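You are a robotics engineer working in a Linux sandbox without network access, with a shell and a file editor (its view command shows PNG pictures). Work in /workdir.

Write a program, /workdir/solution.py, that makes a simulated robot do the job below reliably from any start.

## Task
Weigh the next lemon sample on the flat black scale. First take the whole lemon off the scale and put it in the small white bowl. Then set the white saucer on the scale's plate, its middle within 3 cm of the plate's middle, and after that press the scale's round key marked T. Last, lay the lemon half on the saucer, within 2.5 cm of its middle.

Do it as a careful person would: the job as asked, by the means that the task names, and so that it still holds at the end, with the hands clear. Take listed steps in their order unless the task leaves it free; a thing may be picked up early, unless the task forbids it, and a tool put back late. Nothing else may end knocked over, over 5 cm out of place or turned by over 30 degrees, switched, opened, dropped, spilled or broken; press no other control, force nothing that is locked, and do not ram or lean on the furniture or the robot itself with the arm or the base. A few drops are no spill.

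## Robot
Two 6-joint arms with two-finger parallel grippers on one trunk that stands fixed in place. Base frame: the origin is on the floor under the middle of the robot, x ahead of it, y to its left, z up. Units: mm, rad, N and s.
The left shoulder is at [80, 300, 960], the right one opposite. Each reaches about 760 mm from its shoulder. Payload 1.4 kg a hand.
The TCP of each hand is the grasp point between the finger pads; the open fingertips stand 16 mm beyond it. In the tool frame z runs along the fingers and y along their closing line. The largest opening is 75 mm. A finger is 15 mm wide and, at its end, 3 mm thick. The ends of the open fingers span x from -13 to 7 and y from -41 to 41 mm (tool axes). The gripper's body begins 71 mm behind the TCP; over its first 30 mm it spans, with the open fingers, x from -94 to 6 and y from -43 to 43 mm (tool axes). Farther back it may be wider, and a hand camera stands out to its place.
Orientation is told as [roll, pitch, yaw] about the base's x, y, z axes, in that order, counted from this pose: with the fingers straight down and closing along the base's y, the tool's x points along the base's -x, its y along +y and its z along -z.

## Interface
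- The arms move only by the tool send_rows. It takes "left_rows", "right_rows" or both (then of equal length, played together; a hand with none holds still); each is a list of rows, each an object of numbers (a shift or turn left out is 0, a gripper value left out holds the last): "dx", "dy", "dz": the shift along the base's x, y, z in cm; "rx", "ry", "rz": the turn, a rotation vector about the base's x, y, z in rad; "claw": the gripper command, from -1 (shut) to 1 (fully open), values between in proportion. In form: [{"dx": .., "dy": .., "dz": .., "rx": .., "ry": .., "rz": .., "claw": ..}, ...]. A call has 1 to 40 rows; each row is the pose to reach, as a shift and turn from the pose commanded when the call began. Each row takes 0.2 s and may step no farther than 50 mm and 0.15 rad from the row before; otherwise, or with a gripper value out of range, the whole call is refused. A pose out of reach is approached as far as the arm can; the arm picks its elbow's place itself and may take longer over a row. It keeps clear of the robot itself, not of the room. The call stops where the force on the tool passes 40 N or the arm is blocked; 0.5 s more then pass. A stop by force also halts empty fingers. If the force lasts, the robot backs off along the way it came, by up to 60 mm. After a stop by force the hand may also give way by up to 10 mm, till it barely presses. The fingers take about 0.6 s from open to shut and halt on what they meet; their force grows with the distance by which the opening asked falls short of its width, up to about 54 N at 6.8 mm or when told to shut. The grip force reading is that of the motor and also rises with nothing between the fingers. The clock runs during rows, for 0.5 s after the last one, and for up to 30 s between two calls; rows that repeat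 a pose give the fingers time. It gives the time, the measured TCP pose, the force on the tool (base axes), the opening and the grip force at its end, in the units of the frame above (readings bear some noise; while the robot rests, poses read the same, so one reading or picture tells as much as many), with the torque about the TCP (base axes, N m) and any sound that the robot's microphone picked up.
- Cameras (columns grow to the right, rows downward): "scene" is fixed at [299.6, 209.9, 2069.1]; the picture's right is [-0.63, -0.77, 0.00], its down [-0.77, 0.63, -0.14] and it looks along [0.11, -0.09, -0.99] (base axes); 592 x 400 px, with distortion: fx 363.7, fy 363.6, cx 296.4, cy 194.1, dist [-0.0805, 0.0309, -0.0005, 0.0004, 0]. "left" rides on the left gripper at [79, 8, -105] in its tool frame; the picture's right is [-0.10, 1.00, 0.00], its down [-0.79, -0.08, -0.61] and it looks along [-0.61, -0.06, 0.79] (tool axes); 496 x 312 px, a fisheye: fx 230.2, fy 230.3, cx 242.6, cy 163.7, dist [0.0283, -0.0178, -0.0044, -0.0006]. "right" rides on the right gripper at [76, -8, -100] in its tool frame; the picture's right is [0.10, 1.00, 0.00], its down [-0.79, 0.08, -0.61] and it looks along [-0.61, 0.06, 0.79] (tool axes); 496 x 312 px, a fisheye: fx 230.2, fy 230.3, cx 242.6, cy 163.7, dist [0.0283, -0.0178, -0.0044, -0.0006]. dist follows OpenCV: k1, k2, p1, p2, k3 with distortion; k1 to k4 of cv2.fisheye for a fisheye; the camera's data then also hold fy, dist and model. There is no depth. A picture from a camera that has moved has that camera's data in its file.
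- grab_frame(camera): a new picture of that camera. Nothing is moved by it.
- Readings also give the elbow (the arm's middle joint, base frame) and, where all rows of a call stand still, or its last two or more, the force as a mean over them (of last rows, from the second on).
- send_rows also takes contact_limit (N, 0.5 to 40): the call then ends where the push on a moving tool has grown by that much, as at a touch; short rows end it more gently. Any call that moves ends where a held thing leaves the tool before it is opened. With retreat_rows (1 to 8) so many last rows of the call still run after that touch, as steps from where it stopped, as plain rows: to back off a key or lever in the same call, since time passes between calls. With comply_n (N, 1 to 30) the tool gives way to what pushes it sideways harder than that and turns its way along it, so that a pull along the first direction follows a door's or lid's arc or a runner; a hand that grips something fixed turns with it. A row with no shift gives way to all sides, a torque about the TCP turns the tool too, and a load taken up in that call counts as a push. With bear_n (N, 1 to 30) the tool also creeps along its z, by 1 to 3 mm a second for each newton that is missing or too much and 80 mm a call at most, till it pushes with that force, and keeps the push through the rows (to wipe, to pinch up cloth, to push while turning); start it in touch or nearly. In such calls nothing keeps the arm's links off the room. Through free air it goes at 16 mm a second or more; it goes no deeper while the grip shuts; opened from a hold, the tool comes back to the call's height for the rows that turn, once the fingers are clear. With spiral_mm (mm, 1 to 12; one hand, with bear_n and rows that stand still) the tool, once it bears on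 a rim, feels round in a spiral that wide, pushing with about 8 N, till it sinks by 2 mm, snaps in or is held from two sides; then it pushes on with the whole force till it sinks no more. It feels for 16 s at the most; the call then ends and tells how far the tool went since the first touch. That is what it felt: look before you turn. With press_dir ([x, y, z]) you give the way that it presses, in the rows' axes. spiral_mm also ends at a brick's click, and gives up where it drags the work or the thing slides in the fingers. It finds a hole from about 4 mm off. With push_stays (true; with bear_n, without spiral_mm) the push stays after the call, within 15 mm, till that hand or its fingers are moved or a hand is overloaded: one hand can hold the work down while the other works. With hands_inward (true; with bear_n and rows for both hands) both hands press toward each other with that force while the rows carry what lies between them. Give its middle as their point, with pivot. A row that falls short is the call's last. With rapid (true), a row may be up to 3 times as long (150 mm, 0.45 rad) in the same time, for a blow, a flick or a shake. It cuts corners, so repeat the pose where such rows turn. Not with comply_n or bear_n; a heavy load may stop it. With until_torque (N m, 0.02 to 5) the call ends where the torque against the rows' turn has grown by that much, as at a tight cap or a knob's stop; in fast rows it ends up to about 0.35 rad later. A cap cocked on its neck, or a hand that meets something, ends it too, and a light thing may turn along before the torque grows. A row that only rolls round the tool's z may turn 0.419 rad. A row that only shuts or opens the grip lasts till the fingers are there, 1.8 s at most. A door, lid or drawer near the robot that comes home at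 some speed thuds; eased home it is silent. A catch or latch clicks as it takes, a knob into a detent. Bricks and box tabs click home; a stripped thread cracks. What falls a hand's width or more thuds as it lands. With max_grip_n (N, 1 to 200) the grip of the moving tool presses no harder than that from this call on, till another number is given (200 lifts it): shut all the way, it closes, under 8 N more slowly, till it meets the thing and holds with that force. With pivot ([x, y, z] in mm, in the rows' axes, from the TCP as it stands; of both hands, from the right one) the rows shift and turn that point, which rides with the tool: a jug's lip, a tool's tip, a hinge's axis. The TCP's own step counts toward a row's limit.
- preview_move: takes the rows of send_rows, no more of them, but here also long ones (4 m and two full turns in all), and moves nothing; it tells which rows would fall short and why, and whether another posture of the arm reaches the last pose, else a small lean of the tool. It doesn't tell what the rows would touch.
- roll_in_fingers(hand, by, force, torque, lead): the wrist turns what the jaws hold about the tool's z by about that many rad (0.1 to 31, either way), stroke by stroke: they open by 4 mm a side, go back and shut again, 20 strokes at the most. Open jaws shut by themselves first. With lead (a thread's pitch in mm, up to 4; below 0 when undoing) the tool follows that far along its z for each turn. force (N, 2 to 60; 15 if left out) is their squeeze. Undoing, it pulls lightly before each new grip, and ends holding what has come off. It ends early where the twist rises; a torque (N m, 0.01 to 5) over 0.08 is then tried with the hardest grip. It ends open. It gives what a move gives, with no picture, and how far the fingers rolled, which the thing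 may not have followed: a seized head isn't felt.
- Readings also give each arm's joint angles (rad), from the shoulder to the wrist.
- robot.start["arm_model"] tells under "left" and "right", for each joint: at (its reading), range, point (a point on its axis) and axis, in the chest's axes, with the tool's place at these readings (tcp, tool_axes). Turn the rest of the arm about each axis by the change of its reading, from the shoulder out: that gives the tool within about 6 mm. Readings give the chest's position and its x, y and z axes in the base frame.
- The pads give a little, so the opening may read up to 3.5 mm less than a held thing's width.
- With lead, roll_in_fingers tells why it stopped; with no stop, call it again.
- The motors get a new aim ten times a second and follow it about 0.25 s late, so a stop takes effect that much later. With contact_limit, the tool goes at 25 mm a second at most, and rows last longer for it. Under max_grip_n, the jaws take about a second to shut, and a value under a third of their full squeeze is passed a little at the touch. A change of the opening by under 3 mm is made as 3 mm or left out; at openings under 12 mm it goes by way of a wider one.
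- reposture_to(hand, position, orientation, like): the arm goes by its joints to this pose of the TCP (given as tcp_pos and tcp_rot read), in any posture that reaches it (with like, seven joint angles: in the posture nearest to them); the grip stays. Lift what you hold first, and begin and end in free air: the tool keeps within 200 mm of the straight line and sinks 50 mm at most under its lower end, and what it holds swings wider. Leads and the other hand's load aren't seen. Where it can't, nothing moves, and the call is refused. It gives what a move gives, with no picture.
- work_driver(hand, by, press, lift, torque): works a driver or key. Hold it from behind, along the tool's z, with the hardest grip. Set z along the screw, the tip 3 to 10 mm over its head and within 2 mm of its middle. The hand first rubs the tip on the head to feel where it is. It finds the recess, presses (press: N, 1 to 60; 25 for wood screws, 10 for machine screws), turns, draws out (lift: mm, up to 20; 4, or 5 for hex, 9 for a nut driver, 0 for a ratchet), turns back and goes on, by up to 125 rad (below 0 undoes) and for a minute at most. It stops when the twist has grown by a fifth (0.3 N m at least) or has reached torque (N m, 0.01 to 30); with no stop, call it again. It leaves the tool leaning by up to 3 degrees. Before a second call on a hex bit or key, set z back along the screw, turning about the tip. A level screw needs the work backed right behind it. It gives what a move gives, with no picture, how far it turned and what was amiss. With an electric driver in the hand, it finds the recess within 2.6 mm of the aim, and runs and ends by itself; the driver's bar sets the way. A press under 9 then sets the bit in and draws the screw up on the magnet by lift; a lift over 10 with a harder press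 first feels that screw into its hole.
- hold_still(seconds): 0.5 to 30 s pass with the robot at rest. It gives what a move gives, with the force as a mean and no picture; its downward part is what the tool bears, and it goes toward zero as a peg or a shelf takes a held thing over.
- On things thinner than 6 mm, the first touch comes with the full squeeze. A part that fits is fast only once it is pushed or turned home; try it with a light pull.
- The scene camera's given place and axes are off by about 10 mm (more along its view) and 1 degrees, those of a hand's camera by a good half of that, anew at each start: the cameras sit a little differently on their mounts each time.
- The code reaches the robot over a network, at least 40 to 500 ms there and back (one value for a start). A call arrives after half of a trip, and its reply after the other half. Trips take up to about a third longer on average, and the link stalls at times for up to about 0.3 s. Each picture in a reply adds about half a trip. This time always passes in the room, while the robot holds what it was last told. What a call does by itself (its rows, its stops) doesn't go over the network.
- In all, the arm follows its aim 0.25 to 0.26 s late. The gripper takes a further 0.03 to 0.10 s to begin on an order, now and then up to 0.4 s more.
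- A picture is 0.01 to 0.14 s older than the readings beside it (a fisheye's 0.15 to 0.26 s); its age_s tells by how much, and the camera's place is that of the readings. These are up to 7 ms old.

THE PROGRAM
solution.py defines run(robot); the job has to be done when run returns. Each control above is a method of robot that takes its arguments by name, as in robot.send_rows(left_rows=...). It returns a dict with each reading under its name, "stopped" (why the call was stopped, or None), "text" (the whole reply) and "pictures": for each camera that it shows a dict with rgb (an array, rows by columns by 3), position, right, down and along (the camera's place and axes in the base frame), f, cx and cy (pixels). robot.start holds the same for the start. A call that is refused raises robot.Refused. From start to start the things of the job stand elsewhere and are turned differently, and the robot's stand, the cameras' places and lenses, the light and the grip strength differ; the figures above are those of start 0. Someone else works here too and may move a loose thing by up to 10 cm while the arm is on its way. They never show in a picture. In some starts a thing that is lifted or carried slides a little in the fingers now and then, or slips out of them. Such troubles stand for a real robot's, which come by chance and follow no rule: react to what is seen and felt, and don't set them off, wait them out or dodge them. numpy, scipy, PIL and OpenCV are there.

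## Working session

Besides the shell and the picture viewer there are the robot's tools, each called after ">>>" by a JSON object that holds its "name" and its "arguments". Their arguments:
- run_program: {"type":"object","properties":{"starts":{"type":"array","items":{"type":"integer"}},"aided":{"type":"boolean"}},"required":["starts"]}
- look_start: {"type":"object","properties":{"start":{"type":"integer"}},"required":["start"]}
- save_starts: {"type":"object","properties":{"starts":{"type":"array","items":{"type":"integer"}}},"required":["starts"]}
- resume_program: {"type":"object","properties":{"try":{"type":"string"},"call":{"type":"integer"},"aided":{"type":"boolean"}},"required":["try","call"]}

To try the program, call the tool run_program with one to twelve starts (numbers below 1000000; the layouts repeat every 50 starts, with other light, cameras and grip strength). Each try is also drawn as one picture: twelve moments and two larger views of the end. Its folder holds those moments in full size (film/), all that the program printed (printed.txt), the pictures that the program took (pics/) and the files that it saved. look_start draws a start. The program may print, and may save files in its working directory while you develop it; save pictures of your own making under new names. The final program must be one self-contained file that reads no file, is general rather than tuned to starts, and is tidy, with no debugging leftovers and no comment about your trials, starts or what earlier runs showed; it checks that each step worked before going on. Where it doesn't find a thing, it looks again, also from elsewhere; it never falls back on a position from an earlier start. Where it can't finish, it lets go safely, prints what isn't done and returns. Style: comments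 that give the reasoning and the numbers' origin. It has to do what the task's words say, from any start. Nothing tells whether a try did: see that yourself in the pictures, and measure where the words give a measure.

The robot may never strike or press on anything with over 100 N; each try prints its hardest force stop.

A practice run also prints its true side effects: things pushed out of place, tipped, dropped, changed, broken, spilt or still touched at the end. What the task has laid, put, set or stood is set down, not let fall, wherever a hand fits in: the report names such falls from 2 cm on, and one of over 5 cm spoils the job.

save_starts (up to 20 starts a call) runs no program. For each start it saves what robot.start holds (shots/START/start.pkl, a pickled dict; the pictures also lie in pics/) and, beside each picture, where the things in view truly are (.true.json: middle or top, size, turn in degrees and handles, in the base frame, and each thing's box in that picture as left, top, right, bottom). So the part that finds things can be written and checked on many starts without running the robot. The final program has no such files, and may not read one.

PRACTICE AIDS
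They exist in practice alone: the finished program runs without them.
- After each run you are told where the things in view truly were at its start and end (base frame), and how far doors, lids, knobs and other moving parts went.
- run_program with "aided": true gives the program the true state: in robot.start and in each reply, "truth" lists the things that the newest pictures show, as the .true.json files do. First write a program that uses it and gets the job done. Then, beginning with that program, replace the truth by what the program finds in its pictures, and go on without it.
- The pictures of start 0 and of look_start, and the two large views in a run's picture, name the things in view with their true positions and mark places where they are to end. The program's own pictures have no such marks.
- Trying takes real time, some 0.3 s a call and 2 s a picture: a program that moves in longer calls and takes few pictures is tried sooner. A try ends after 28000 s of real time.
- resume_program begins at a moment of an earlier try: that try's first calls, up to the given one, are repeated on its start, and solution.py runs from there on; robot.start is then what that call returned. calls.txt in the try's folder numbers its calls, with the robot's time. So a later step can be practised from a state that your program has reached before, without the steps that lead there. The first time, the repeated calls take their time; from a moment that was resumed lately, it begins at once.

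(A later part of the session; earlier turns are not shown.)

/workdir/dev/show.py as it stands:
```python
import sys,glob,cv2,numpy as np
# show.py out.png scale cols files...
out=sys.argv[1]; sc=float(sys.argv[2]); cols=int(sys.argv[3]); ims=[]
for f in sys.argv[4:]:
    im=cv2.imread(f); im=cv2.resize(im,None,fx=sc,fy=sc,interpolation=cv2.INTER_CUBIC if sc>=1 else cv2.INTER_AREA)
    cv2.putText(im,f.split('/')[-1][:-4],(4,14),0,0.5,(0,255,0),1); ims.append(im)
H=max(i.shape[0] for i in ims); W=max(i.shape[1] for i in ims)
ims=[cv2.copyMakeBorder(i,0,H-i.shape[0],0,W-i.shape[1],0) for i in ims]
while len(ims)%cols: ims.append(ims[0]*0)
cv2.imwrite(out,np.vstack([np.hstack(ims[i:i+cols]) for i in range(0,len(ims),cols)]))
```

```bash
cd /workdir && cat src/p4_planner.py src/p5_arms.py
```

```text
# ---------------------------------------------------------------------------------------------
# Planning. Every wish is a squared cost, scaled so that 1 is a mild drawback.
# ---------------------------------------------------------------------------------------------
# Hand orientations to try: azimuth off the line from the arm's base, tilt from straight down, roll.
ANGLES = grid(np.arange(-90, 91, 7.5), np.arange(0, 76, 3.0), np.arange(-172.5, 181, 7.5)) * DEG
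ORIENTATIONS = leaning(*ANGLES.T)
NUDGES = grid(*[np.array([-5, -2.5, -1, 0, 1, 2.5, 5]) * DEG] * 3)
TOO_COSTLY = 25.0
LEAST_SPARE = 4.0  # mm of reach that are never used: they leave the elbow bent by 0.25 rad
# Balls round the idle gripper, in its tool frame, with the 20 mm that the robot keeps from itself.
KEEP_OFF = np.array([(-10, 0, -10, 65), (-44, 0, -65, 88), (-44, 0, -150, 65), (75, 0, -118, 55)], float)
# An arm that truly lies 65 mm off its command counts as blocked; sag and the lead on friction take 30 of them.
MOST_MISREAD = 35.0
RELAY_COST = 7.0  # what it is worth to save setting a thing down for the other hand

# opening: of the fingers on the way in; points: where in the tool frame the thing's grip point may lie,
# each with its cost; width: the range of the opening that a proper hold reads; force: of the grip;
# release: the opening that frees it; lift: enough to clear the rim or edge that it has to pass;
# shifts: (toward the arm, up, cost) by which its goal may be missed.
Handling = namedtuple("Handling", "opening points width force release lift shifts")
HANDLING = {
    # The lemon is nearly as long as the bowl is wide, so it is let go with its tips at the rim's height.
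    "lemon": Handling(OPEN, [((-2, 0, 0), 0), ((-2, 0, 5), 0.4), ((-2, 0, 9), 1.2)], (44, 70), 25, 66, 50,
                      [(0, 5, 0), (3, 12, 1.5)]),
    # The half is widest at its cut face, so on that face only the fingers' ends can hold it.
    "half": Handling(OPEN, [((1, 0, 10), 0.3), ((-2, 0, 2), 0)], (40, 62), 20, 68, 28, [(0, 0, 0), (8, 0, 1.5)]),
    # The saucer is wider than the hand opens and is pinched by its rim, which takes the full force.
    "saucer": Handling(25.0, [((-2, 0, 15.5), 0)], (0.4, 14), 200, 18, 22, [(0, 0, 0), (10, 0, 1.5)]),
}

Stance = namedtuple("Stance", "cost position axes")
NO_STANCE = Stance(np.inf, None, None)
# Where a thing is to go: a point in the frame of its carrier, and the hand that takes it on from there.
Goal = namedtuple("Goal", "carrier point taker", defaults=[None])


def cheapest(options):
    return min(options, key=lambda option: option[0])


def apart(axes, other):
    """About the square of the angle between orientations."""
    return 3 - np.sum(axes * other, (-2, -1))


class Planner:
    """Chooses true poses of the tool, and ways between them, from what the world holds."""

    def __init__(self, world):
        self.world = world
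        self.shunned = []  # tool axes with which something went wrong

    def scenery(self):
        return {name: self.world.pose(name) for name in self.world.standing()}

    def homes(self):
        """Where the things last stood on the bare counter, in the scale's frame, which is square to the counter."""
        return {name: self.world.local("scale", place) for name, place in self.world.home.items()}

    # -- costs

    def strain(self, hand, position, axes):
        """Near a straight elbow or a joint's end no room is left to correct; beyond, the cost is infinite."""
        joints, spare = self.world.joints_for(hand, position, axes), self.world.reach_left(hand, position, axes)
        margin = np.minimum(joints - JOINT_LOW, JOINT_HIGH - joints)
        bend = np.sqrt(8 * excess(spare, 0) / (UPPER_ARM + FOREARM))
        cost = (excess(0.6, bend) / 0.2) ** 2 + np.sum((excess(0.2, margin) / 0.1) ** 2, -1)
        cost += (joints[..., 4] / 1.5) ** 2 + (excess(np.abs(joints[..., 0]), 0.7) / 0.35) ** 2  # plain postures first
        cost += (excess(np.linalg.norm(forward(hand, joints)[0] - position, axis=-1), MOST_MISREAD) / 10) ** 2
        return np.where((spare > LEAST_SPARE) & (margin.min(-1) > 0.04), cost, np.inf)

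    def known_room(self, points):
        """How far points are inside the space known to be free of other gear.

        That is all before the scale's front edge, and the lanes from the robot up to the job's things.
        """
        if "scale" not in self.world.anchor:
            return np.inf
        x, y, _ = np.moveaxis(self.world.local("scale", points), -1, 0)
        front, back = SCALE.middle[0] + SCALE.half_size[0] * np.array([-1, 1])
        room = np.maximum(front - x, np.minimum(back - x, 170 - np.abs(y)))
        for name, home in self.homes().items():
            across = np.minimum(y - min(home[1] - 100, -170), max(home[1] + 100, 170) - y)
            room = np.maximum(room, np.minimum(home[0] + max(SHAPES[name].radius, 60) - x, across))
        return room + 12

    def crowding(self, hand, position, axes, opening, scenery, load=None, berth=0.0):
        """The cost of coming near the counter, the things, the other hand or unknown space."""
        balls = gripper_balls(opening)
        wanted = 3 + 0.08 * (FINGERTIP[2] - balls[:, 2])  # errors of tilt grow away from the tips
        if load is not None:
            balls, wanted = np.vstack([balls, load]), np.r_[wanted, np.full(len(load), 3.0)]
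        _, elbow, wrist, root, _ = arm_chain(hand, self.world.joints_for(hand, position, axes))[0]
        arm = np.stack([root] + [wrist + (elbow - wrist) * part for part in (0, 0.25, 0.5, 0.75, 1)], 1)
        points = np.concatenate([position[:, None] + apply(axes[:, None], balls[:, :3]), arm], 1)
        radii, wanted = np.r_[balls[:, 3], [35] * 6], np.r_[wanted, [20] * 6]
        room = np.minimum(points[..., 2] - COUNTER, self.known_room(points))
        other = self.world.tool(HANDS[hand == HANDS[0]])
        for ball in KEEP_OFF:
            room = np.minimum(room, np.linalg.norm(points - other[0] - other[1] @ ball[:3], axis=-1) - ball[3])
        for name, (origin, own) in scenery.items():
            near = np.linalg.norm(points - origin, axis=-1) < (260 if name == "scale" else 150)
            room[near] = np.minimum(room[near], SHAPES[name].distance((points[near] - origin) @ own))
        room -= radii
        return np.sum((excess(wanted + berth, room) / (4 + berth / 2)) ** 2 + excess(0.3 * wanted, room) ** 2, 1)

    # -- poses

    def orientations(self, hand, point, near):
        """All orientations, or those close to one chosen before; each with a cost."""
        if near is None:
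            axes, cost = turn(azimuth_from(hand, point) * UP) @ ORIENTATIONS, np.zeros(len(ORIENTATIONS))
            for shunned in self.shunned:
                cost += 3 * np.exp(-apart(axes, shunned) / (20 * DEG) ** 2)
            return axes, cost
        return turn(NUDGES) @ near, np.sum((NUDGES / (4 * DEG)) ** 2, 1)

    def ranked(self, hand, position, axes, cost, opening, scenery, slack=0.0):
        """The stances within slack of the best, best first. Clearance is slow to reckon, so it comes last."""
        keep = cost < TOO_COSTLY
        position, axes = position[keep], axes[keep]
        cost = cost[keep] + self.strain(hand, position, axes)
        balls = gripper_balls(opening)
        cost[(position[:, 2:] + axes[:, 2] @ balls[:, :3].T - balls[:, 3]).min(1) < COUNTER - 3] = np.inf
        order, total, bound = np.argsort(cost), np.full(len(cost), np.inf), TOO_COSTLY
        for first in range(0, len(order), 300):
            batch = order[first:first + 300]
            if cost[batch[0]] >= bound:
                break
            total[batch] = cost[batch] + self.crowding(hand, position[batch], axes[batch], opening, scenery)
            bound = min(bound, total.min() + slack)
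        return [Stance(total[i], position[i], axes[i]) for i in np.argsort(total)[:np.sum(total <= bound)]]

    def picks(self, hand, name, scenery, near=None, slack=0.0):
        """Stances from which the fingers can close on a thing, best first."""
        origin, own = scenery[name]
        axes, cost = self.orientations(hand, origin, near)
        axis = own[:, 2]
        across, closing, fingers = np.moveaxis(slope(axis @ axes), -1, 0)  # of the tool's axes, against its girth
        if name == "saucer":  # one finger under the rim, nearly along the wall, which falls inward at 20 degrees
            inward = axes[:, :, 2] - np.outer(axes[:, :, 2] @ axis, axis)
            target = origin - 57.5 * unit(inward) + 16.5 * axis
            cost += (across / (2 * DEG)) ** 2 + ((fingers - 22 * DEG) / (4 * DEG)) ** 2
        else:  # across its girth, and about level
            target, slack_angle = (origin, 18 * DEG) if name == "lemon" else (origin + HALF_GRIP * axis, 5 * DEG)
            cost += (closing / slack_angle) ** 2 + (slope(axes[:, 2, 1]) / (25 * DEG)) ** 2
        handling = HANDLING[name]
        found = [stance for point, extra in handling.points
                 for stance in self.ranked(hand, target - axes @ point, axes, cost + extra, handling.opening, scenery, slack)]
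        return sorted(found, key=lambda stance: stance.cost)

    def put(self, hand, name, grip, goal, near=None):
        """The best stance to let go of a thing whose pose in the tool frame is grip."""
        point, handling = self.world.place(goal.carrier, goal.point), HANDLING[name]
        axes, cost = self.orientations(hand, point, near)
        axis = axes @ grip[1][:, 2]
        rest = nearest_rest(name, self.world.pose(name)[1])
        askew = ((tilt_of(axis) / DEG - rest.tilt) / rest.askew) ** 2
        cost += askew if near is None else np.minimum(askew, TOO_COSTLY / 2)  # once there, it is set down as it hangs
        if goal.taker:  # pointing at that arm, fruit on its side is easiest to take
            cost += (slope(axis @ np.cross(UP, unit(level(point - ARM_BASE[goal.taker])))) / (25 * DEG)) ** 2
        if name in self.world.holder:  # the less it is swung about, the surer it stays in the fingers
            cost += 0.3 * apart(axes, self.world.tool(hand)[1])
        axes, axis, cost = (values[cost < TOO_COSTLY] for values in (axes, axis, cost))
        position = point + depth_below_origin(name, axis[:, 2])[:, None] * UP - axes @ grip[0]
        scenery = {other: pose for other, pose in self.scenery().items() if other != name}
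        inward = unit(level(ARM_BASE[hand] - point))
        shifts = [(0, 0, 0)] if goal.taker else handling.shifts
        return cheapest([NO_STANCE] + [stance for toward, up, extra in shifts for stance in self.ranked(
            hand, position + toward * inward + up * UP, axes, cost + extra, handling.release, scenery)])

    def transfer(self, hand, name, goal, scenery):
        """The pick that, together with the put that it allows, costs least; and that cost."""
        best, tried = (np.inf, NO_STANCE), []
        if max(np.linalg.norm(point - ARM_BASE[hand]) for point in
               (scenery[name][0], self.world.place(goal.carrier, goal.point))) > WORK_RADIUS + SHAPES[name].radius:
            return best
        for pick in self.picks(hand, name, scenery, slack=6.0):
            if pick.cost + 0.5 > best[0] or len(tried) >= 40:
                break
            # Picks that hold the thing alike allow the same puts.
            grip = within((pick.position, pick.axes), scenery[name])
            likeness = np.r_[grip[0] / 4, grip[1][:, 2] / (7 * DEG)]
            if all(np.linalg.norm(likeness - other) > 1 for other in tried):
                tried.append(likeness)
                best = cheapest([best, (pick.cost + self.put(hand, name, grip, goal).cost, pick)])
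        return best

    def spare_spot(self, name, taker):
        """A free place on the counter, among the job's things and as near as can be to both arms."""
        world, radius = self.world, max(SHAPES[name].radius, 42)
        footprints = [SCALE.middle + SCALE.half_size * grid([-1, 1], [-1, 1])]
        footprints += [home[:2] + SHAPES[other].points[:, :2] for other, home in self.homes().items()]
        hull = cv2.convexHull(np.vstack(footprints).astype(np.float32))
        spots = grid(np.arange(-200, 250, 10.0), np.arange(-500, 500, 10.0), [-SCALE.height])
        inside = np.array([cv2.pointPolygonTest(hull, (x, y), True) for x, y, _ in spots])
        points = world.place("scale") + spots @ world.pose("scale")[1].T
        room = np.min([SHAPES[other].distance(world.local(other, points + 15 * UP))
                       for other in world.standing() if other != name], 0)
        reach = np.max([np.linalg.norm(points - ARM_BASE[hand], axis=1) for hand in HANDS], 0)
        cost = reach / 60 + (excess(radius - 10, inside) / 8) ** 2 + (excess(radius + 35, room) / 12) ** 2
        return Goal("scale", spots[cost.argmin()], taker)

    def route(self, name, goal):
        """The hand, pick and goal of the next leg: straight there, or to a spot for the other hand."""
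        scenery, legs, rest = self.scenery(), [], nearest_rest(name, self.world.pose(name)[1])
        for hand in HANDS:
            cost, pick = self.transfer(hand, name, goal, scenery)
            legs.append((cost, hand, pick, goal))
        for giver, taker in (HANDS, HANDS[::-1]):
            if cheapest(legs)[0] > RELAY_COST:
                spot = self.spare_spot(name, taker)
                point = self.world.place(spot.carrier, spot.point)
                there = self.world.resting(name, point, lying(rest, azimuth_from(taker, point)))[0]
                cost = RELAY_COST + self.transfer(taker, name, goal, {**scenery, name: there})[0]
                if cost < cheapest(legs)[0]:
                    first, pick = self.transfer(giver, name, spot, scenery)
                    legs.append((cost + first, giver, pick, spot))
        if not np.isfinite(cheapest(legs)[0]):
            raise Setback(f"no way found to bring the {name} to its place")
        return cheapest(legs)[1:]

    def press(self, hand, near=None):
        """The stance with the shut fingers' leading corner on the key; steep, so that they do not skid."""
        key = self.world.place("scale", SCALE.key)
        axes, cost = self.orientations(hand, key, near)
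        cost += (tilt_of(-axes[:, :, 2]) / (35 * DEG)) ** 2
        cost += (slope(axes[:, 2, 1]) / (5 * DEG)) ** 2 + (excess(axes[:, 2, 0], -0.2) / 0.1) ** 2
        # Judged 5 mm above the key, since touching it is the aim.
        found = self.ranked(hand, key + 5 * UP - axes @ FINGERTIP, axes, cost, 0.0, self.scenery())
        return found[0]._replace(position=found[0].position - 5 * UP) if found else NO_STANCE

    def shifted(self, hand, position, axes, shift):
        """The pose shifted; where that is out of reach, also leaned outward or drawn in, or shifted less."""
        if not np.any(shift):
            return position, axes
        outward = unit(level(position - ARM_BASE[hand]))
        lean, inward, part = grid([0, 3, 6, 10, 15], [-20, 0, 4, 10, 20, 40], [1, 0.8, 0.6, 0.4, 0]).T
        positions = position + part[:, None] * shift - inward[:, None] * outward
        leaned = turn(lean[:, None] * DEG * np.cross(outward, UP)) @ axes
        cost = (lean / 6) ** 2 + (inward / 5) ** 2 + ((1 - part) / 0.1) ** 2 + self.strain(hand, positions, leaned) / 4
        return positions[cost.argmin()], leaned[cost.argmin()]

    # -- ways

    def joints_along(self, hand, positions, axes):
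        """Joint readings for true poses, drawn into reach and into the ranges by enough for the lead on friction."""
        beyond = excess(LEAST_SPARE, self.world.reach_left(hand, positions, axes))
        positions = positions - beyond[:, None] * unit(stretch(hand, positions, axes))
        return np.clip(self.world.joints_for(hand, positions, axes), JOINT_LOW + 0.02, JOINT_HIGH - 0.02)

    def line(self, hand, position, axes):
        start, part = self.world.tool(hand), np.linspace(0, 1, 9)[1:, None]
        change = pose_change((position, axes), start)
        return self.joints_along(hand, start[0] + part * change[:3], turn(part * change[3:]) @ start[1])

    def way(self, hand, position, axes, opening):
        """Joints along a free way to a pose: the straight one, bent up or back as far as need be."""
        world, part = self.world, np.linspace(0, 1, 25)[1:, None]
        start, begin = world.tool(hand)[0], world.joints[hand]
        turning = world.tool(hand, begin + part * (world.joints_for(hand, position, axes) - begin))[1]
        straight = start + part * (position - start)
        back = -world.pose("scale")[1][:, 0] if "scale" in world.anchor else unit(level(ARM_BASE[hand] - straight))
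        held, load = world.held_by(hand), None
        if held:
            (origin, own), balls = world.own_pose(held), SHAPES[held].balls
            load = np.c_[origin + balls[:, :3] @ own.T, balls[:, 3]]
        options, scenery = [], self.scenery()
        for up, away, steep in grid([0, 12, 25, 45, 75, 120], [0, 35, 80, 140], [1, 2.5]):
            bump = np.minimum(steep * np.sin(np.pi * part), 1)
            joints = self.joints_along(hand, straight + bump * (up * UP + away * back), turning)
            cost = self.crowding(hand, *world.tool(hand, joints), opening, scenery, load, berth=12.0).mean()
            # A load is kept low, so that it would not fall far.
            cost += up / (15 if held else 60) + away / 80 + np.abs(np.diff(joints, axis=0)).max() ** 2 * 10
            options.append((cost, joints))
        return cheapest(options)[1]
# ---------------------------------------------------------------------------------------------
# Driving the soft arms
# ---------------------------------------------------------------------------------------------
# Friction stops each joint short of its aim, by 0.2 to 0.6 degrees as measured. The aim leads by
# 85 % of that, so that a correction falls a little short rather than swinging to and fro.
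LEAD = 0.85 * np.array([0.2, 0.57, 0.4, 0.38, 0.35, 0.35]) * DEG
# The most mm a row; with a turn of the lead on top, a row stays within its 50 mm and 0.15 rad.
BRISK, CARRYING, GENTLE = 28.0, 22.0, 10.0
MOST_ROWS = 40


class Arms:
    """Turns joint paths into rows, and keeps the commanded poses from which rows count."""

    def __init__(self, robot, world):
        self.robot, self.world = robot, world
        self.aim = {hand: forward(hand, world.joints[hand]) for hand in HANDS}
        self.lead = {hand: np.zeros(6) for hand in HANDS}

    def send(self, hand, aims, opening=None, **options):
        """Play rows through these commanded poses; gives the reply."""
        claw = {} if opening is None else {"claw": float(np.clip(2 * opening / OPEN - 1, -1, 1))}
        changes = [pose_change(aim, self.aim[hand]) / [10, 10, 10, 1, 1, 1] for aim in aims]
        rows = [dict(zip(("dx", "dy", "dz", "rx", "ry", "rz"), change.tolist()), **claw) for change in changes]
        try:
            reply = self.robot.send_rows(**{hand + "_rows": rows}, **options)
        except self.robot.Refused as refusal:
            raise Setback(f"a move was refused: {refusal}") from None
        self.world.note(reply)
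        self.aim[hand] = aims[-1]
        if reply["stopped"] or "out of reach" in reply["text"]:  # the command is now where the arm comes to rest
            self.world.note(self.robot.hold_still(seconds=0.5))
            for halted in {hand, *(other for other in HANDS if other in (reply["stopped"] or ""))}:
                self.aim[halted], self.lead[halted] = forward(halted, self.world.joints[halted]), np.zeros(6)
        return reply

    def aims_along(self, hand, path, pace, bearing):
        """Commanded poses that take the joints along a path, starting and ending softly.

        What the arm trails by now, beyond friction, is sag under a load or give under a push.
        While bearing, that is allowed for all the way; otherwise it is let off on the way.
        """
        last = self.world.joints[hand]
        sag = inverse(hand, *self.aim[hand]) - last - self.lead[hand]
        path = np.vstack([last, path])
        positions, axes = forward(hand, path)
        turns = np.linalg.norm(turn_of(axes[1:] @ axes[:-1].swapaxes(1, 2)), axis=1)
        steps = np.max([np.linalg.norm(np.diff(positions, axis=0), axis=1), 320 * turns,
                        200 * np.abs(np.diff(path, axis=0)).max(1)], 0)
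        run = np.r_[0, np.cumsum(steps / pace + 0.1 / len(steps))]
        phase = np.linspace(0, np.pi, int(run[-1] * np.pi / 2) + (3 if bearing else 6))[1:]
        aims = []
        for at in run[-1] * (1 - np.cos(phase)) / 2:
            joints = np.array([np.interp(at, run, column) for column in path.T])
            moved = np.abs(joints - last) > 0.0012  # under 1 mm at arm's length
            self.lead[hand] = np.where(moved, LEAD * np.sign(joints - last), self.lead[hand])
            last = np.where(moved, joints, last)
            aims.append(forward(hand, joints + self.lead[hand] + sag * (1 if bearing else 1 - at / run[-1])))
        return aims

    def follow(self, hand, path, pace, opening=None, bearing=True):
        """Move along a path of joints; gives whether the arm is held at its end or was let sag there."""
        world, aims = self.world, self.aims_along(hand, path, pace, bearing)
        aims += aims[-1:] * 2  # the arm trails by 0.25 s and a picture by as much again
        for first in range(0, len(aims), MOST_ROWS):
            stopped = self.send(hand, aims[first:first + MOST_ROWS], opening)["stopped"]
            if not stopped:
                continue
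            # A hand that lies far from where it is read may be told blocked though it has got there.
            if "blocked" in stopped and np.linalg.norm(self.aim[hand][0] - forward(hand, path[-1])[0]) < 35:
                return False
            # A straight arm reads its own friction as a large force; so this one is shorter than was thought.
            if "force" in stopped and world.reach_left(hand, *world.tool(hand, path)).min() < 20:
                world.reach[hand] -= 6
            raise Setback(f"the {hand} arm was stopped: {stopped}")
        return True

    def set_fingers(self, hand, opening, force=200):
        self.send(hand, [self.aim[hand]] * 4, opening, max_grip_n=force)
```

```bash
cd /workdir && cat src/p6_job.py
```

```text
# ---------------------------------------------------------------------------------------------
# The job
# ---------------------------------------------------------------------------------------------
GOALS = {"lemon": Goal("bowl", SHAPES["bowl"].floor * UP), "saucer": Goal("scale", SCALE.plate),
         "half": Goal("saucer", SHAPES["saucer"].floor * UP)}
STEP_WORDS = {"lemon": "the lemon into the bowl", "saucer": "the saucer onto the scale's plate",
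              "tare": "pressing the key marked T", "half": "the lemon half onto the saucer"}
# The task's 30 and 25 mm, less what the pictures may err; a lemon farther out than this is not in the bowl.
TOLERANCE = {"lemon": 25.0, "saucer": 23.0, "half": 19.0}
# Larger and plainer things first: once known, they are not mistaken for the others.
SEARCH_ORDER = ("saucer", "bowl", "lemon", "half", "scale")
# The job takes four to seven rounds of looking and doing one step; the rest are for mishaps.
MOST_ROUNDS = 24


class Job:
    def __init__(self, robot):
        self.robot = robot
        self.world = World(robot.start)
        self.planner = Planner(self.world)
        self.arms = Arms(robot, self.world)
        self.prepared = self.tared = False
        self.parked = set()
        self.picked_at = {}  # hand -> the tool's pose when it last took a thing
        self.attempt = None  # the tool's axes in the step under way

    # -- moving

    def travel(self, hand, position, axes, opening=None):
        """Go by a free way."""
        self.parked.discard(hand)
        widest = max(self.world.opening[hand], opening or 0)
        pace = CARRYING if self.world.held_by(hand) else BRISK
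        self.arms.follow(hand, self.planner.way(hand, position, axes, widest), pace, opening)

    def glide(self, hand, position, axes, tolerance=np.inf):
        """Go straight, and correct until the fingers are within the tolerance."""
        for _ in range(4):
            held = self.arms.follow(hand, self.planner.line(hand, position, axes), GENTLE)
            if not held or np.linalg.norm(self.world.tool(hand)[0] - position) < tolerance:
                break

    def draw_back(self, hand, distance, upward=0.0):
        position, axes = self.world.tool(hand)
        self.glide(hand, *self.planner.shifted(hand, position, axes, distance * unit(upward * UP - axes[:, 2])))

    def perch(self, hand, azimuth, radius, height, tilt, opening=None):
        """Go to a pose over the robot's side of the counter."""
        position = level(ARM_BASE[hand]) + [radius * np.cos(azimuth), radius * np.sin(azimuth), height]
        self.travel(hand, position, leaning(azimuth, tilt), opening)

    def park(self, hand):
        if hand not in self.parked:
            self.perch(hand, 0.0, 200, COUNTER + 120, 20 * DEG, OPEN)
            self.parked.add(hand)

    # -- looking

    def picture(self, camera):
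        return self.robot.grab_frame(camera=camera)["pictures"][camera]

    def look(self, camera):
        return self.world.new_view(camera, self.picture(camera))

    def toward_work(self, hand):
        known = [self.world.place(name) for name in ("lemon", "scale") if name in self.world.standing()]
        return azimuth_from(hand, known[-1] if known else np.array([600.0, 0.0, COUNTER]))

    def outlooks(self):
        """Views of the counter: from where the cameras are, then from other places of the free hands."""
        for camera in ("scene",) + HANDS:
            yield self.look(camera)
        for aside, radius in ((0, 280), (-30, 240), (30, 240), (-60, 200), (60, 200)):
            for hand in HANDS:
                if not self.world.held_by(hand):
                    self.perch(hand, self.toward_work(hand) + aside * DEG, radius, COUNTER + 160, 30 * DEG)
                    yield self.look(hand)
                    yield self.look("scene")
                    self.park(hand)

    def survey(self):
        """See every thing that is not in a hand, wherever it may be by now."""
        wanted = [name for name in SEARCH_ORDER if name not in self.world.holder]
        for view in self.outlooks():
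            wanted = [name for name in wanted if not self.world.find(view, name)]
            if not wanted:
                return
        raise Setback("cannot see the " + " and the ".join(wanted))

    def watch(self, hand, needed=None):
        """Update all that the hand's camera shows; gives whether that includes the thing that is needed."""
        world, view = self.world, self.look(hand)
        for name in world.standing():
            if name != needed:
                world.sight(view, name)
        if world.held_by(hand):
            world.track_held(view, world.held_by(hand))
        if needed is None:
            return True
        position, axes = world.pose(needed)
        result = world.track(view, needed)
        found = result == "seen" or world.search(view, needed, (position, MOVED_RADIUS))
        if not found:
            world.find(self.look("scene"), needed)
        # 25 mm or 30 degrees is more than the first guess errs, and more than the planned way in allows for.
        turned = slope(np.linalg.norm(np.cross(axes[:, 2], world.pose(needed)[1][:, 2])))
        if np.linalg.norm(world.place(needed) - position) > 25 or turned > 30 * DEG or result == "missing" and not found:
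            raise Setback(f"the {needed} is not as it was")
        return found

    def prepare(self):
        """Find the things roughly, get the hands over the counter and place their cameras by their fingers."""
        world = self.world
        view = world.new_view("scene", self.robot.start["pictures"]["scene"])
        for name in SEARCH_ORDER:
            world.find(view, name)
        for hand in HANDS:
            position, axes = world.tool(hand)
            if position[2] < COUNTER + 80:  # it hangs before the counter's edge
                self.glide(hand, level(position) + (COUNTER + 90) * UP, axes)
            self.park(hand)
        for hand in HANDS:
            for aside, tilt in ((0, 55), (-20, 62), (20, 62), (0, 70)):  # the white wall behind the fingers
                self.perch(hand, self.toward_work(hand) + aside * DEG, 320, COUNTER + 195, tilt * DEG, OPEN)
                picture = self.picture(hand)
                if world.calibrate_mount(hand, picture):
                    break
            view = world.new_view(hand, picture)
            for name in SEARCH_ORDER:
                if name in world.anchor:
                    world.sight(view, name)
            self.park(hand)
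        self.prepared = True

    # -- handling

    def pick(self, hand, name, planned):
        world, planner, handling = self.world, self.planner, HANDLING[name]
        self.attempt, inward = planned.axes, planned.axes[:, 2]
        self.travel(hand, *planner.shifted(hand, planned.position, planned.axes, -90 * inward), handling.opening)
        # Each look is nearer, and so truer, than the last; the fingers come in along their own line.
        sightings = 0
        for short, tolerance in ((45, np.inf), (18, 4.0), (0, 2.0), (0, 2.0)):
            sightings += self.watch(hand, name)
            stance = cheapest([NO_STANCE] + planner.picks(hand, name, planner.scenery(), planned.axes))
            if stance is NO_STANCE or short < 45 and not sightings:
                raise Setback(f"the {name} cannot be taken as planned")
            position, axes = planner.shifted(hand, stance.position, stance.axes, -short * inward)
            if short or np.linalg.norm(world.tool(hand)[0] - position) > tolerance:
                self.glide(hand, position, axes, tolerance)
        if np.linalg.norm(world.tool(hand)[0] - position) > 7:  # half a finger's width
            raise Setback(f"the fingers did not get round the {name}")
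        self.picked_at[hand] = world.tool(hand)
        grip = within(world.tool(hand), world.pose(name))
        self.arms.set_fingers(hand, 0, handling.force)
        if not handling.width[0] < world.opening[hand] < handling.width[1]:
            raise Setback(f"the fingers have no proper hold of the {name}")
        world.take(name, hand, grip)
        self.glide(hand, *planner.shifted(hand, *world.tool(hand), handling.lift * UP), 6.0)
        self.check_hold(hand, name)
        self.watch(hand)

    def holds(self, hand):
        """Empty fingers are either still closing, with hardly any force, or read an opening of exactly zero."""
        return self.world.opening[hand] > 0 and self.world.squeeze[hand] > 4

    def check_hold(self, hand, name):
        if not self.holds(hand):
            raise Setback(f"the {name} has left the fingers")

    def put(self, hand, name, goal):
        world, planner, handling = self.world, self.planner, HANDLING[name]
        planned = planner.put(hand, name, world.own_pose(name), goal)
        if planned is NO_STANCE:  # the goal has moved, or the thing has slid: set it down to take it anew
            goal = planner.spare_spot(name, hand)
            planned = planner.put(hand, name, world.own_pose(name), goal)
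        if planned is NO_STANCE:
            self.put_back(hand, name)
            raise Setback(f"no way found to bring the {name} to its place")
        self.attempt = planned.axes
        self.travel(hand, *planner.shifted(hand, planned.position, planned.axes, handling.lift * UP))
        for height in (handling.lift, 10, 0):
            self.check_hold(hand, name)
            self.watch(hand, goal.carrier)
            stance = planner.put(hand, name, world.own_pose(name), goal, planned.axes)
            if stance is NO_STANCE:
                raise Setback(f"the {name} cannot be set down as planned")
            position, axes = planner.shifted(hand, stance.position, stance.axes, height * UP)
            if height:
                self.glide(hand, position, axes, 2 + height / 5)
        self.let_go(hand, name, position, axes)

    def let_go(self, hand, name, position, axes):
        # Aimed as if empty, the soft wrist sags until the thing stands, and does not spring up afterwards.
        self.arms.follow(hand, self.planner.line(hand, position, axes), GENTLE, bearing=False)
        self.arms.set_fingers(hand, HANDLING[name].release)
        self.world.set_down(name, 5.0)
        # The finger under the saucer's rim has to leave along the wall, or it would lift the rim.
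        self.draw_back(hand, 60, 0.0 if name == "saucer" else 0.8)

    def put_back(self, hand, name):
        """Let go where the thing was taken: that needs no picture, and the arm is known to get there."""
        position, axes = self.picked_at[hand]
        self.travel(hand, *self.planner.shifted(hand, position, axes, HANDLING[name].lift * UP))
        self.let_go(hand, name, position + 2 * UP, axes)

    def move(self, name, goal):
        hand = self.world.holder.get(name)
        if hand is None:
            hand, stance, goal = self.planner.route(name, goal)
            self.pick(hand, name, stance)
        self.put(hand, name, goal)

    def tare(self):
        planner = self.planner
        hand, planned = min(((hand, planner.press(hand)) for hand in HANDS), key=lambda option: option[1].cost)
        if planned is NO_STANCE:
            raise Setback("no way found to the key")
        self.attempt = planned.axes
        self.travel(hand, *planner.shifted(hand, planned.position, planned.axes, 45 * UP), 0.0)
        clicks = 0
        # A key takes 2 to 25 N and the arm gives about 1 mm for each, so it is aimed that far beyond.
        for depth in (14, 22, 32, 42):
            for height, tolerance in ((25, 4.0), (8, 2.0)):
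                self.watch(hand, "scale")
                stance = planner.press(hand, planned.axes)
                if stance is NO_STANCE:
                    raise Setback("the key cannot be pressed as planned")
                self.glide(hand, stance.position + height * UP, stance.axes, tolerance)
            down = self.arms.aims_along(hand, planner.line(hand, stance.position - depth * UP, stance.axes), 6.0, True)
            clicks += "click" in self.arms.send(hand, down + down[-1:] * 2, contact_limit=35)["text"]
            above = planner.shifted(hand, stance.position, stance.axes, 35 * UP)
            self.arms.follow(hand, planner.line(hand, *above), GENTLE, bearing=False)
            # The display has the say; the key's click stands in for it, and a second one overrules it.
            zero = self.shows_zero(hand)
            self.tared = zero or clicks >= (1 if zero is None else 2)
            if self.tared:
                return
        raise Setback("the key did not take")

    def shows_zero(self, hand):
        """Whether the display reads "0 g", which is 28 mm wide against 47 for the saucer's weight; None if unread."""
        self.arms.send(hand, [self.arms.aim[hand]] * 4)  # time for the reading to settle
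        view = self.look(hand)
        width = self.world.text_width(view) if self.world.sight(view, "scale") == "seen" else None
        return None if width is None else width < 37

    # -- the order of things

    def in_place(self, name):
        world, goal = self.world, GOALS[name]
        if not {name, goal.carrier} <= set(world.standing()):
            return False
        return np.linalg.norm(level(world.place(name) - world.place(goal.carrier, goal.point))) < TOLERANCE[name]

    def undone(self):
        self.tared &= self.in_place("saucer")
        done = {"lemon": self.in_place("lemon"), "saucer": self.in_place("saucer"), "tare": self.tared,
                "half": self.tared and self.in_place("half")}
        return [step for step in done if not done[step]]

    def advance(self, step):
        """Work toward a step. A thing in hand comes first, and so does a half that would be tared with the saucer."""
        world, first = self.world, list(self.world.holder)
        if step in ("saucer", "tare") and not first:
            half = world.place("half")
            if world.floor_under("half", half)[0] > COUNTER + 1:
                first = ["half"]
        name = first[0] if first else step
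        if name == "tare":
            self.tare()
        else:
            self.move(name, GOALS[name] if name == step else self.planner.spare_spot(name, HANDS[0]))

    def recover(self):
        """Get empty hands out from among the things, and give up on what has left the fingers."""
        world = self.world
        for hand in sorted(set(HANDS) - self.parked):
            name = world.held_by(hand)
            if name and self.holds(hand):
                continue
            if name:
                world.set_down(name, 12.0)
            position, axes = world.tool(hand)
            if position[2] < COUNTER + 70:  # fingers one above the other have little room to open
                self.arms.set_fingers(hand, HANDLING["saucer"].opening if slope(axes[2, 1]) > 45 * DEG else OPEN)
                self.draw_back(hand, 50)

    def park_empty_hands(self):
        for hand in HANDS:
            if not self.world.held_by(hand):
                self.park(hand)

    def work(self):
        """Gives the steps that do not hold at the end."""
        setback = False
        for _ in range(MOST_ROUNDS):
            try:
                if setback:
                    self.recover()
                setback, self.attempt = False, None
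                if not self.prepared:
                    self.prepare()
                self.park_empty_hands()
                self.survey()
                if not self.undone():
                    return []
                self.advance(self.undone()[0])
                self.planner.shunned.clear()
            except Setback as why:
                print(f"Setback: {why}.")
                setback = True
                if self.attempt is not None:
                    self.planner.shunned.append(self.attempt)
        self.give_up()
        return self.undone()

    def give_up(self):
        try:
            self.recover()
            for name, hand in list(self.world.holder.items()):
                self.put_back(hand, name)
            self.park_empty_hands()
        except Setback as why:
            print(f"The hands may not be clear: {why}.")


def run(robot):
    undone = Job(robot).work()
    if undone:
        print("Not done: " + "; ".join(STEP_WORDS[step] for step in undone) + ".")
```

```bash
cd /workdir && awk 'length>120 {print FILENAME":"FNR": "length}' src/*.py; python3 -m pyflakes solution.py 2>&1 | head; grep -n "" runs/021_start7/trace.txt | cut -c1-190 | tail -75
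```

```text
src/p3_world.py:127: 125
src/p3_world.py:350: 121
src/p3_world.py:360: 125
src/p4_planner.py:149: 126
src/p6_job.py:107: 121
python3.13: No module named pyflakes
90:[137.0] TARE  
91:[142.8]   travel right [ 441.2  -13.  1002.9] err [ 1.4 -3.5 -0.3]
92:[142.8]   view 22 right saucer:s(75,100)[ 4.  -8.6  0.1] bowl:h lemon:h half:s(52,100)[ 4.4 -7.4 -0.5] scale:s(100,100)[ 4.4 -8.2  0. ]
93:[142.8]      width 48.0
94:[144.9]   glide right [440.8 -12.9 982.8] err [ 0.3 -0.3 -0.6] [-0.2 -0.1  0. ] F [0.0, -0.5, 0.5]
95:[144.9]   view 23 right saucer:s(62,100)[ 4.  -8.6  0.1] bowl:h lemon:h half:s(45,100)[ 4.4 -7.3 -0.4] scale:s(100,100)[ 4.4 -8.3 -0. ]
96:[144.9]      width 48.0
97:[148.7]   glide right [440.8 -12.9 965.8] err [ 0.3 -0.7  0. ] [-0.1  0.1  0.3] F [-0.3, 0.7, -1.4]
98:[151.3]   !! None ['heard: click']
99:[151.3]   pressed F [4.3, 2.4, 4.3] tip-key [-0.6  1.1 -1.8]
100:[155.7]   text width 29.0
101:[155.7]   view 24 right scale:s(100,100)[ 5.  -8.7 -0. ]
102:[155.7]      width 29.0
103:[161.3]   travel right [ 260. -300. 1040.] err [-0.1  0.6  5.3]
104:[161.3] SURVEY  
105:[161.3]   view 25 scene saucer:s(100,100)[ 3.9 -8.5  0.2] bowl:s(88,100)[ 4.3 -7.   0.4] lemon:s(100,100)[ 4.9 -7.8 -4.4] half:s(100,100)[ 4.3 -7.2 -0.4] scale:s(100,100)[ 4.6 -8.3 -0. ]
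106:[161.3] PICK RIGHT HALF c0.3 [ 494.6 -186.7  940.2] tilt42 side-2 roll-1 spare150
107:[165.8]   travel right [ 436.3 -201.9 1007. ] err [ 1.2  1.2 -0.9]
108:[165.8]   view 26 right saucer:s(100,100)[ 3.9 -8.7  0.1] bowl:s(80,100)[ 4.2 -7.5 -0.7] lemon:s(45,100)[ 4.5 -6.7 -1.8] scale:s(100,100)[ 4.8 -8.4 -0. ] half:s(100,100)[ 3.6 -7.6 -0.4]
109:[168.6]   glide right [ 464.7 -194.7  973.7] err [-1.   0.2 -0.5] [0.  0.1 0.3] F [0.4, 1.7, 2.0]
110:[168.6]   view 27 right saucer:s(96,96)[ 3.9 -8.7 -0. ] bowl:s(70,69)[ 4.2 -7.6 -0.8] lemon:s(43,100)[ 4.6 -6.9 -2.2] scale:s(100,100)[ 4.9 -8.5 -0. ] half:s(100,100)[ 2.9 -8.4 -0.3]
111:[171.0]   glide right [ 481.5 -190.9  953.6] err [-2.  -0.2  0.1] [ 0.1  0.4 -0. ] F [-3.8, -0.3, -0.6]
112:[171.0]   view 28 right saucer:s(93,98)[ 3.9 -8.7 -0. ] bowl:s(62,83)[ 4.3 -7.6 -0.8] lemon:s(41,96)[ 4.6 -6.9 -2.2] scale:s(100,93)[ 4.9 -8.5 -0. ] half:s(100,100)[ 2.4 -8.2 -0.3]
113:[173.2]   glide right [ 492.7 -187.7  940.3] err [ 1.2 -0.1 -0.5] [-0.1 -0.1 -0.1] F [-3.3, -1.4, -0.2]
114:[173.2]   view 29 right saucer:s(93,96)[ 4.  -8.7 -0. ] bowl:M(55,48)[ 4.3 -7.6 -0.6] lemon:s(41,96)[ 4.5 -6.9 -1.9] scale:s(89,100)[ 4.9 -8.6 -0. ] half:s(100,100)[ 2.7 -8.4 -0.3]
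115:[176.2]   fingers right 0 -> 50.2 force 16.4
116:[180.0]   glide right [ 496.4 -187.3  969.2] err [0.3 0.2 1.4] [ 0.3 -0.1 -0.2] F [-1.6, -0.5, -1.6]
117:[180.0]   view 30 right saucer:s(100,100)[ 4.  -8.7 -0. ] bowl:s(73,83)[ 4.4 -7.7 -0.7] lemon:s(43,100)[ 4.5 -7.  -1.9] scale:s(93,98)[ 4.9 -8.6 -0. ] half:s(77,100)[ 5.6 -7.2 -1.2]
118:[180.0]      in hand half [-2.3  0.3  6.5] axis [-64.2  -0.7 -76.7] tilt 2.6
119:[180.0] PUT RIGHT HALF 
120:[180.0]   plan put c0.6 [539.6  38.2 968.4] tilt45 side-7 roll5 spare25 
121:[181.7]   !! FAULT half cut 4 of 22 at [ 500.8 -163.1  973.5]
122:[183.1]   !! None ['right hand out of reach, approached as far as the arm can: row 4 (row 4: joint 4 at its end (1 is at the shoulder); short by 3.0 mm and 0.07 rad)']
123:[185.3]   !! None ['right hand out of reach, approached as far as the arm can: row 1 (row 1: joint 4 at its end (1 is at the shoulder); short by 13.0 mm and 0.0 rad)']
124:[191.1] SETBACK the right arm was stopped: stopped in row 1 (right hand): the held thing left the tool
125:[191.1] RECOVER  
126:[194.0]   fingers right 75.0 -> 75.1 force 0.1
127:[196.8]   glide right [ 489.3 -163.8 1036.2] err [ 1.7  0.2 -3.9] [-0.   0.3 -0.3] F [0.1, -0.2, -1.2]
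128:[201.6]   travel right [ 260. -300. 1040.] err [ 1.1 -0.   9.4]
129:[201.6] SURVEY  
130:[201.6]   view 31 scene saucer:s(100,100)[ 4.2 -8.7 -0. ] bowl:s(88,100)[ 4.5 -7.4 -0.7] lemon:s(100,98)[ 4.6 -6.8 -1.9] half:s(100,100)[ 4.5 -7.5 -0.5] scale:s(100,100)[ 4.9 -8.4 -0. ]
131:[201.6] PICK LEFT HALF c0.8 [ 498.2 -155.2  939.5] tilt48 side5 roll-6 spare21
132:[208.8]   travel left [ 445.9 -113.6  999.7] err [-1.2  0.5  0.6]
133:[208.8]   view 32 left saucer:s(46,100)[ 4.3 -8.8 -0.1] bowl:M(68,58)[ 4.3 -7.4 -0.8] lemon:h(23,85) scale:h half:s(100,100)[ 3.7 -7.  -0.4]
134:[211.6]   glide left [ 471.4 -134.   969.8] err [ 1.3 -0.9  1.1] [-0.2 -0.4 -0.3] F [-5.6, 5.2, -2.0]
135:[211.6]   view 33 left saucer:h bowl:U(55,32)[ 4.3 -7.3 -0.9] lemon:h(20,91) scale:h half:s(100,100)[ 4.2 -5.9 -0.4]
136:[214.1]   glide left [ 487.6 -145.4  951.7] err [-1.6  1.2 -1.4] [0.4 0.2 0. ] F [-5.6, 5.5, -1.5]
137:[214.1]   view 34 left saucer:h bowl:M(46,38)[ 4.3 -7.3 -0.8] lemon:h scale:h half:s(100,96)[ 4.3 -5.7 -0.4]
138:[220.4]   glide left [ 498.2 -153.6  939.7] err [-0.6  1.5 -0.9] [0.1 0.3 0.5] F [-4.1, 5.0, -2.2]
139:[220.4]   view 35 left saucer:h bowl:h(23,46) lemon:h scale:h half:s(100,93)[ 4.9 -6.5 -0.4]
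140:[224.8]   glide left [ 498.8 -154.3  939.7] err [ 0.   1.3 -1.1] [0.3 0.1 0.1] F [-4.5, 4.2, -1.2]
141:[228.0]   fingers left 0 -> 52.4 force 16.6
142:[235.2]   glide left [ 499.1 -153.6  964.6] err [0.6 1.  7. ] [-0.5 -0.5  0.6] F [-1.4, 1.8, -0.8]
143:[235.2]   view 36 left saucer:h bowl:h(25,43) lemon:h(23,100) scale:h half:s(75,88)[ 6.7 -8.3 -2.1]
144:[235.2]      in hand half [-7.1 -1.   6.7] axis [-75.3  -1.  -65.8] tilt 1.5
145:[235.2] PUT LEFT HALF 
146:[235.2]   plan put c0.2 [538.7  48.6 962.7] tilt51 side-17 roll13 spare103 
147:[239.7]   travel left [538.7  48.6 990.7] err [-0.9 -1.  -8.9]
148:[239.7]   view 37 left bowl:M(45,44)[ 4.4 -7.2 -0.8] lemon:s(38,100)[ 4.6 -6.7 -2.1] scale:s(100,100)[ 4.8 -8.5 -0. ] half:s(75,81)[  5.5 -10.   -1.9] saucer:s(84,87)[  6.2 -10.6  -0.1]
149:[239.7]      in hand half [-8.1 -1.3  7.1] axis [-74.7   0.4 -66.5] tilt 1.5
150:[239.7]   plan put c0.3 [544.3  68.6 962.4] tilt51 side-19 roll15 spare105 
151:[242.1]   glide left [544.3  68.6 990.4] err [ 0.7 -0.1  1.2] [-0.1 -0.2 -0. ] F [3.1, -1.1, -0.4]
152:[242.1]   view 38 left bowl:M(41,52)[ 4.4 -7.3 -0.9] lemon:s(38,100)[ 4.6 -6.7 -2.1] scale:s(95,100)[ 4.8 -8.5  0. ] half:s(70,79)[  5.5 -10.5  -1.6] saucer:s(88,98)[ 6.1 -9.4 -0.1]
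153:[242.1]      in hand half [-8.2 -1.9  7.2] axis [-75.    1.2 -66.1] tilt 2.8
154:[242.1]   plan put c0.4 [544.5  70.3 962.3] tilt51 side-19 roll15 spare105 
155:[244.3]   glide left [544.5  70.3 972.3] err [-1.7  0.4  2.1] [-0.1 -0.1 -0.2] F [1.2, 0.2, 2.3]
156:[244.3]   view 39 left bowl:h(41,43) lemon:s(39,95)[ 4.6 -6.8 -2.1] scale:s(100,100)[ 4.7 -8.5  0. ] half:s(75,81)[  5.1 -11.1  -2.3] saucer:s(82,89)[ 6.3 -9.5 -0.1]
157:[244.3]      in hand half [-8.6 -1.6  7.7] axis [-74.3   2.1 -66.9] tilt 3.5
158:[244.3]   plan put c0.4 [544.   70.4 962.7] tilt51 side-19 roll15 spare106 
159:[244.3] LET_GO LEFT HALF 
160:[248.6]   fingers left 68 -> 68.2 force 0.0
161:[251.8]   glide left [ 520.3   90.3 1013. ] err [ 3.2 -0.5 -1.1] [ 0.2 -0.1 -0.4] F [-0.8, 0.2, -3.8]
162:[257.0]   travel left [ 260.  300. 1040.] err [ 1.3 -0.1  0.4]
163:[257.0] SURVEY  
164:[257.0]   view 40 scene saucer:s(100,100)[ 5.1 -8.8 -0.1] bowl:s(88,100)[ 4.3 -7.9 -0.8] lemon:s(100,98)[ 4.4 -7.4 -2. ] half:s(100,100)[ 4.6 -8.8 -1.4] scale:s(100,100)[ 4.7 -8.9 -0. ]
```

```bash
cd /workdir && cat runs/021_start7/printed.txt | tail -30; ls runs/021_start7 | head -30; cat dev/ed.py dev/ann.sh; cat dev/fault.py
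```

```text
Setback: the right arm was stopped: stopped in row 1 (right hand): the held thing left the tool.
ann_000.jpg
ann_001.jpg
ann_002.jpg
ann_003.jpg
ann_004.jpg
ann_005.jpg
ann_006.jpg
ann_007.jpg
ann_008.jpg
ann_009.jpg
ann_010.jpg
ann_011.jpg
ann_012.jpg
ann_013.jpg
ann_014.jpg
ann_015.jpg
ann_016.jpg
ann_017.jpg
ann_018.jpg
ann_019.jpg
ann_020.jpg
ann_021.jpg
ann_022.jpg
ann_023.jpg
ann_024.jpg
ann_025.jpg
ann_026.jpg
ann_027.jpg
ann_028.jpg
ann_029.jpg
def edit(p,*pairs):
    p='/workdir/'+p; s=open(p).read()
    for a,b in pairs:
        assert s.count(a)==1,(p,s.count(a),a); s=s.replace(a,b)
    open(p,'w').write(s)
def between(p,a,b):
    s=open('/workdir/'+p).read(); i=s.index(a); return s[i:s.index(b,i)]
#!/bin/bash
# ann.sh run scale cols ids...
r=$(ls -d /workdir/runs/$1* | head -1); sc=$2; c=$3; shift 3
python3 /workdir/dev/show.py /workdir/v/a.png $sc $c $(for i in "$@"; do printf "$r/ann_%03d.jpg " $i; done)
_sr = _Spy.send_rows
_left = set(FAULTS)
def _faulty(s, **k):
    J = _S['job']; key = next(x for x in k if x.endswith('_rows')); h = key[:-5]; n = J.world.held_by(h); rows = k[key]
    if n in _left and _S.get('tag', '').startswith('put') and len(rows) > 12:
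        _left.discard(n)
        rng = np.random.default_rng(int(abs(s.start['left_tcp_pos'][0]) * 1000 + abs(s.start['right_tcp_pos'][1]) * 10) + len(n))
        cut = int(len(rows) * rng.uniform(0.2, 0.85))
        _sr(s, **{key: rows[:cut]})
        _say('  !! FAULT', n, 'cut', cut, 'of', len(rows), 'at', J.world.tool(h, inverse(h, *read_pose(_S['log'][-1][2], h)))[0])
        if n == 'half' and FLIP:
            y = J.world.tool(h, inverse(h, *read_pose(_S['log'][-1][2], h)))[1][:, 1]
            z = np.cross(y, UP); w = y * np.sign(np.cross(y, -UP) @ J.world.tool(h)[1][:, 2])
            _sr(s, **{key: [dict(dz=3.0 * i / 6, rx=float(-w[0] * FLIP * i / 6), ry=float(-w[1] * FLIP * i / 6), rz=float(-w[2] * FLIP * i / 6)) for i in range(1, 7)]})
        _sr(s, **{key: [dict(claw=1.0)] * 3})
        if n == 'saucer':
            z = J.world.tool(h, inverse(h, *read_pose(_S['log'][-1][2], h)))[1][:, 2]
            _sr(s, **{key: [dict(dx=-3.5 * z[0], dy=-3.5 * z[1], dz=-3.5 * z[2])] * 2})
        else:
            _sr(s, **{key: [dict(dz=1.5)] * 2})
        r = dict(_sr(s, **{key: [dict(claw=-1.0)] * 4}))
        r['stopped'] = 'stopped in row 1 (%s hand): the held thing left the tool' % h
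        return r
    return _sr(s, **k)
_Spy.send_rows = _faulty
```

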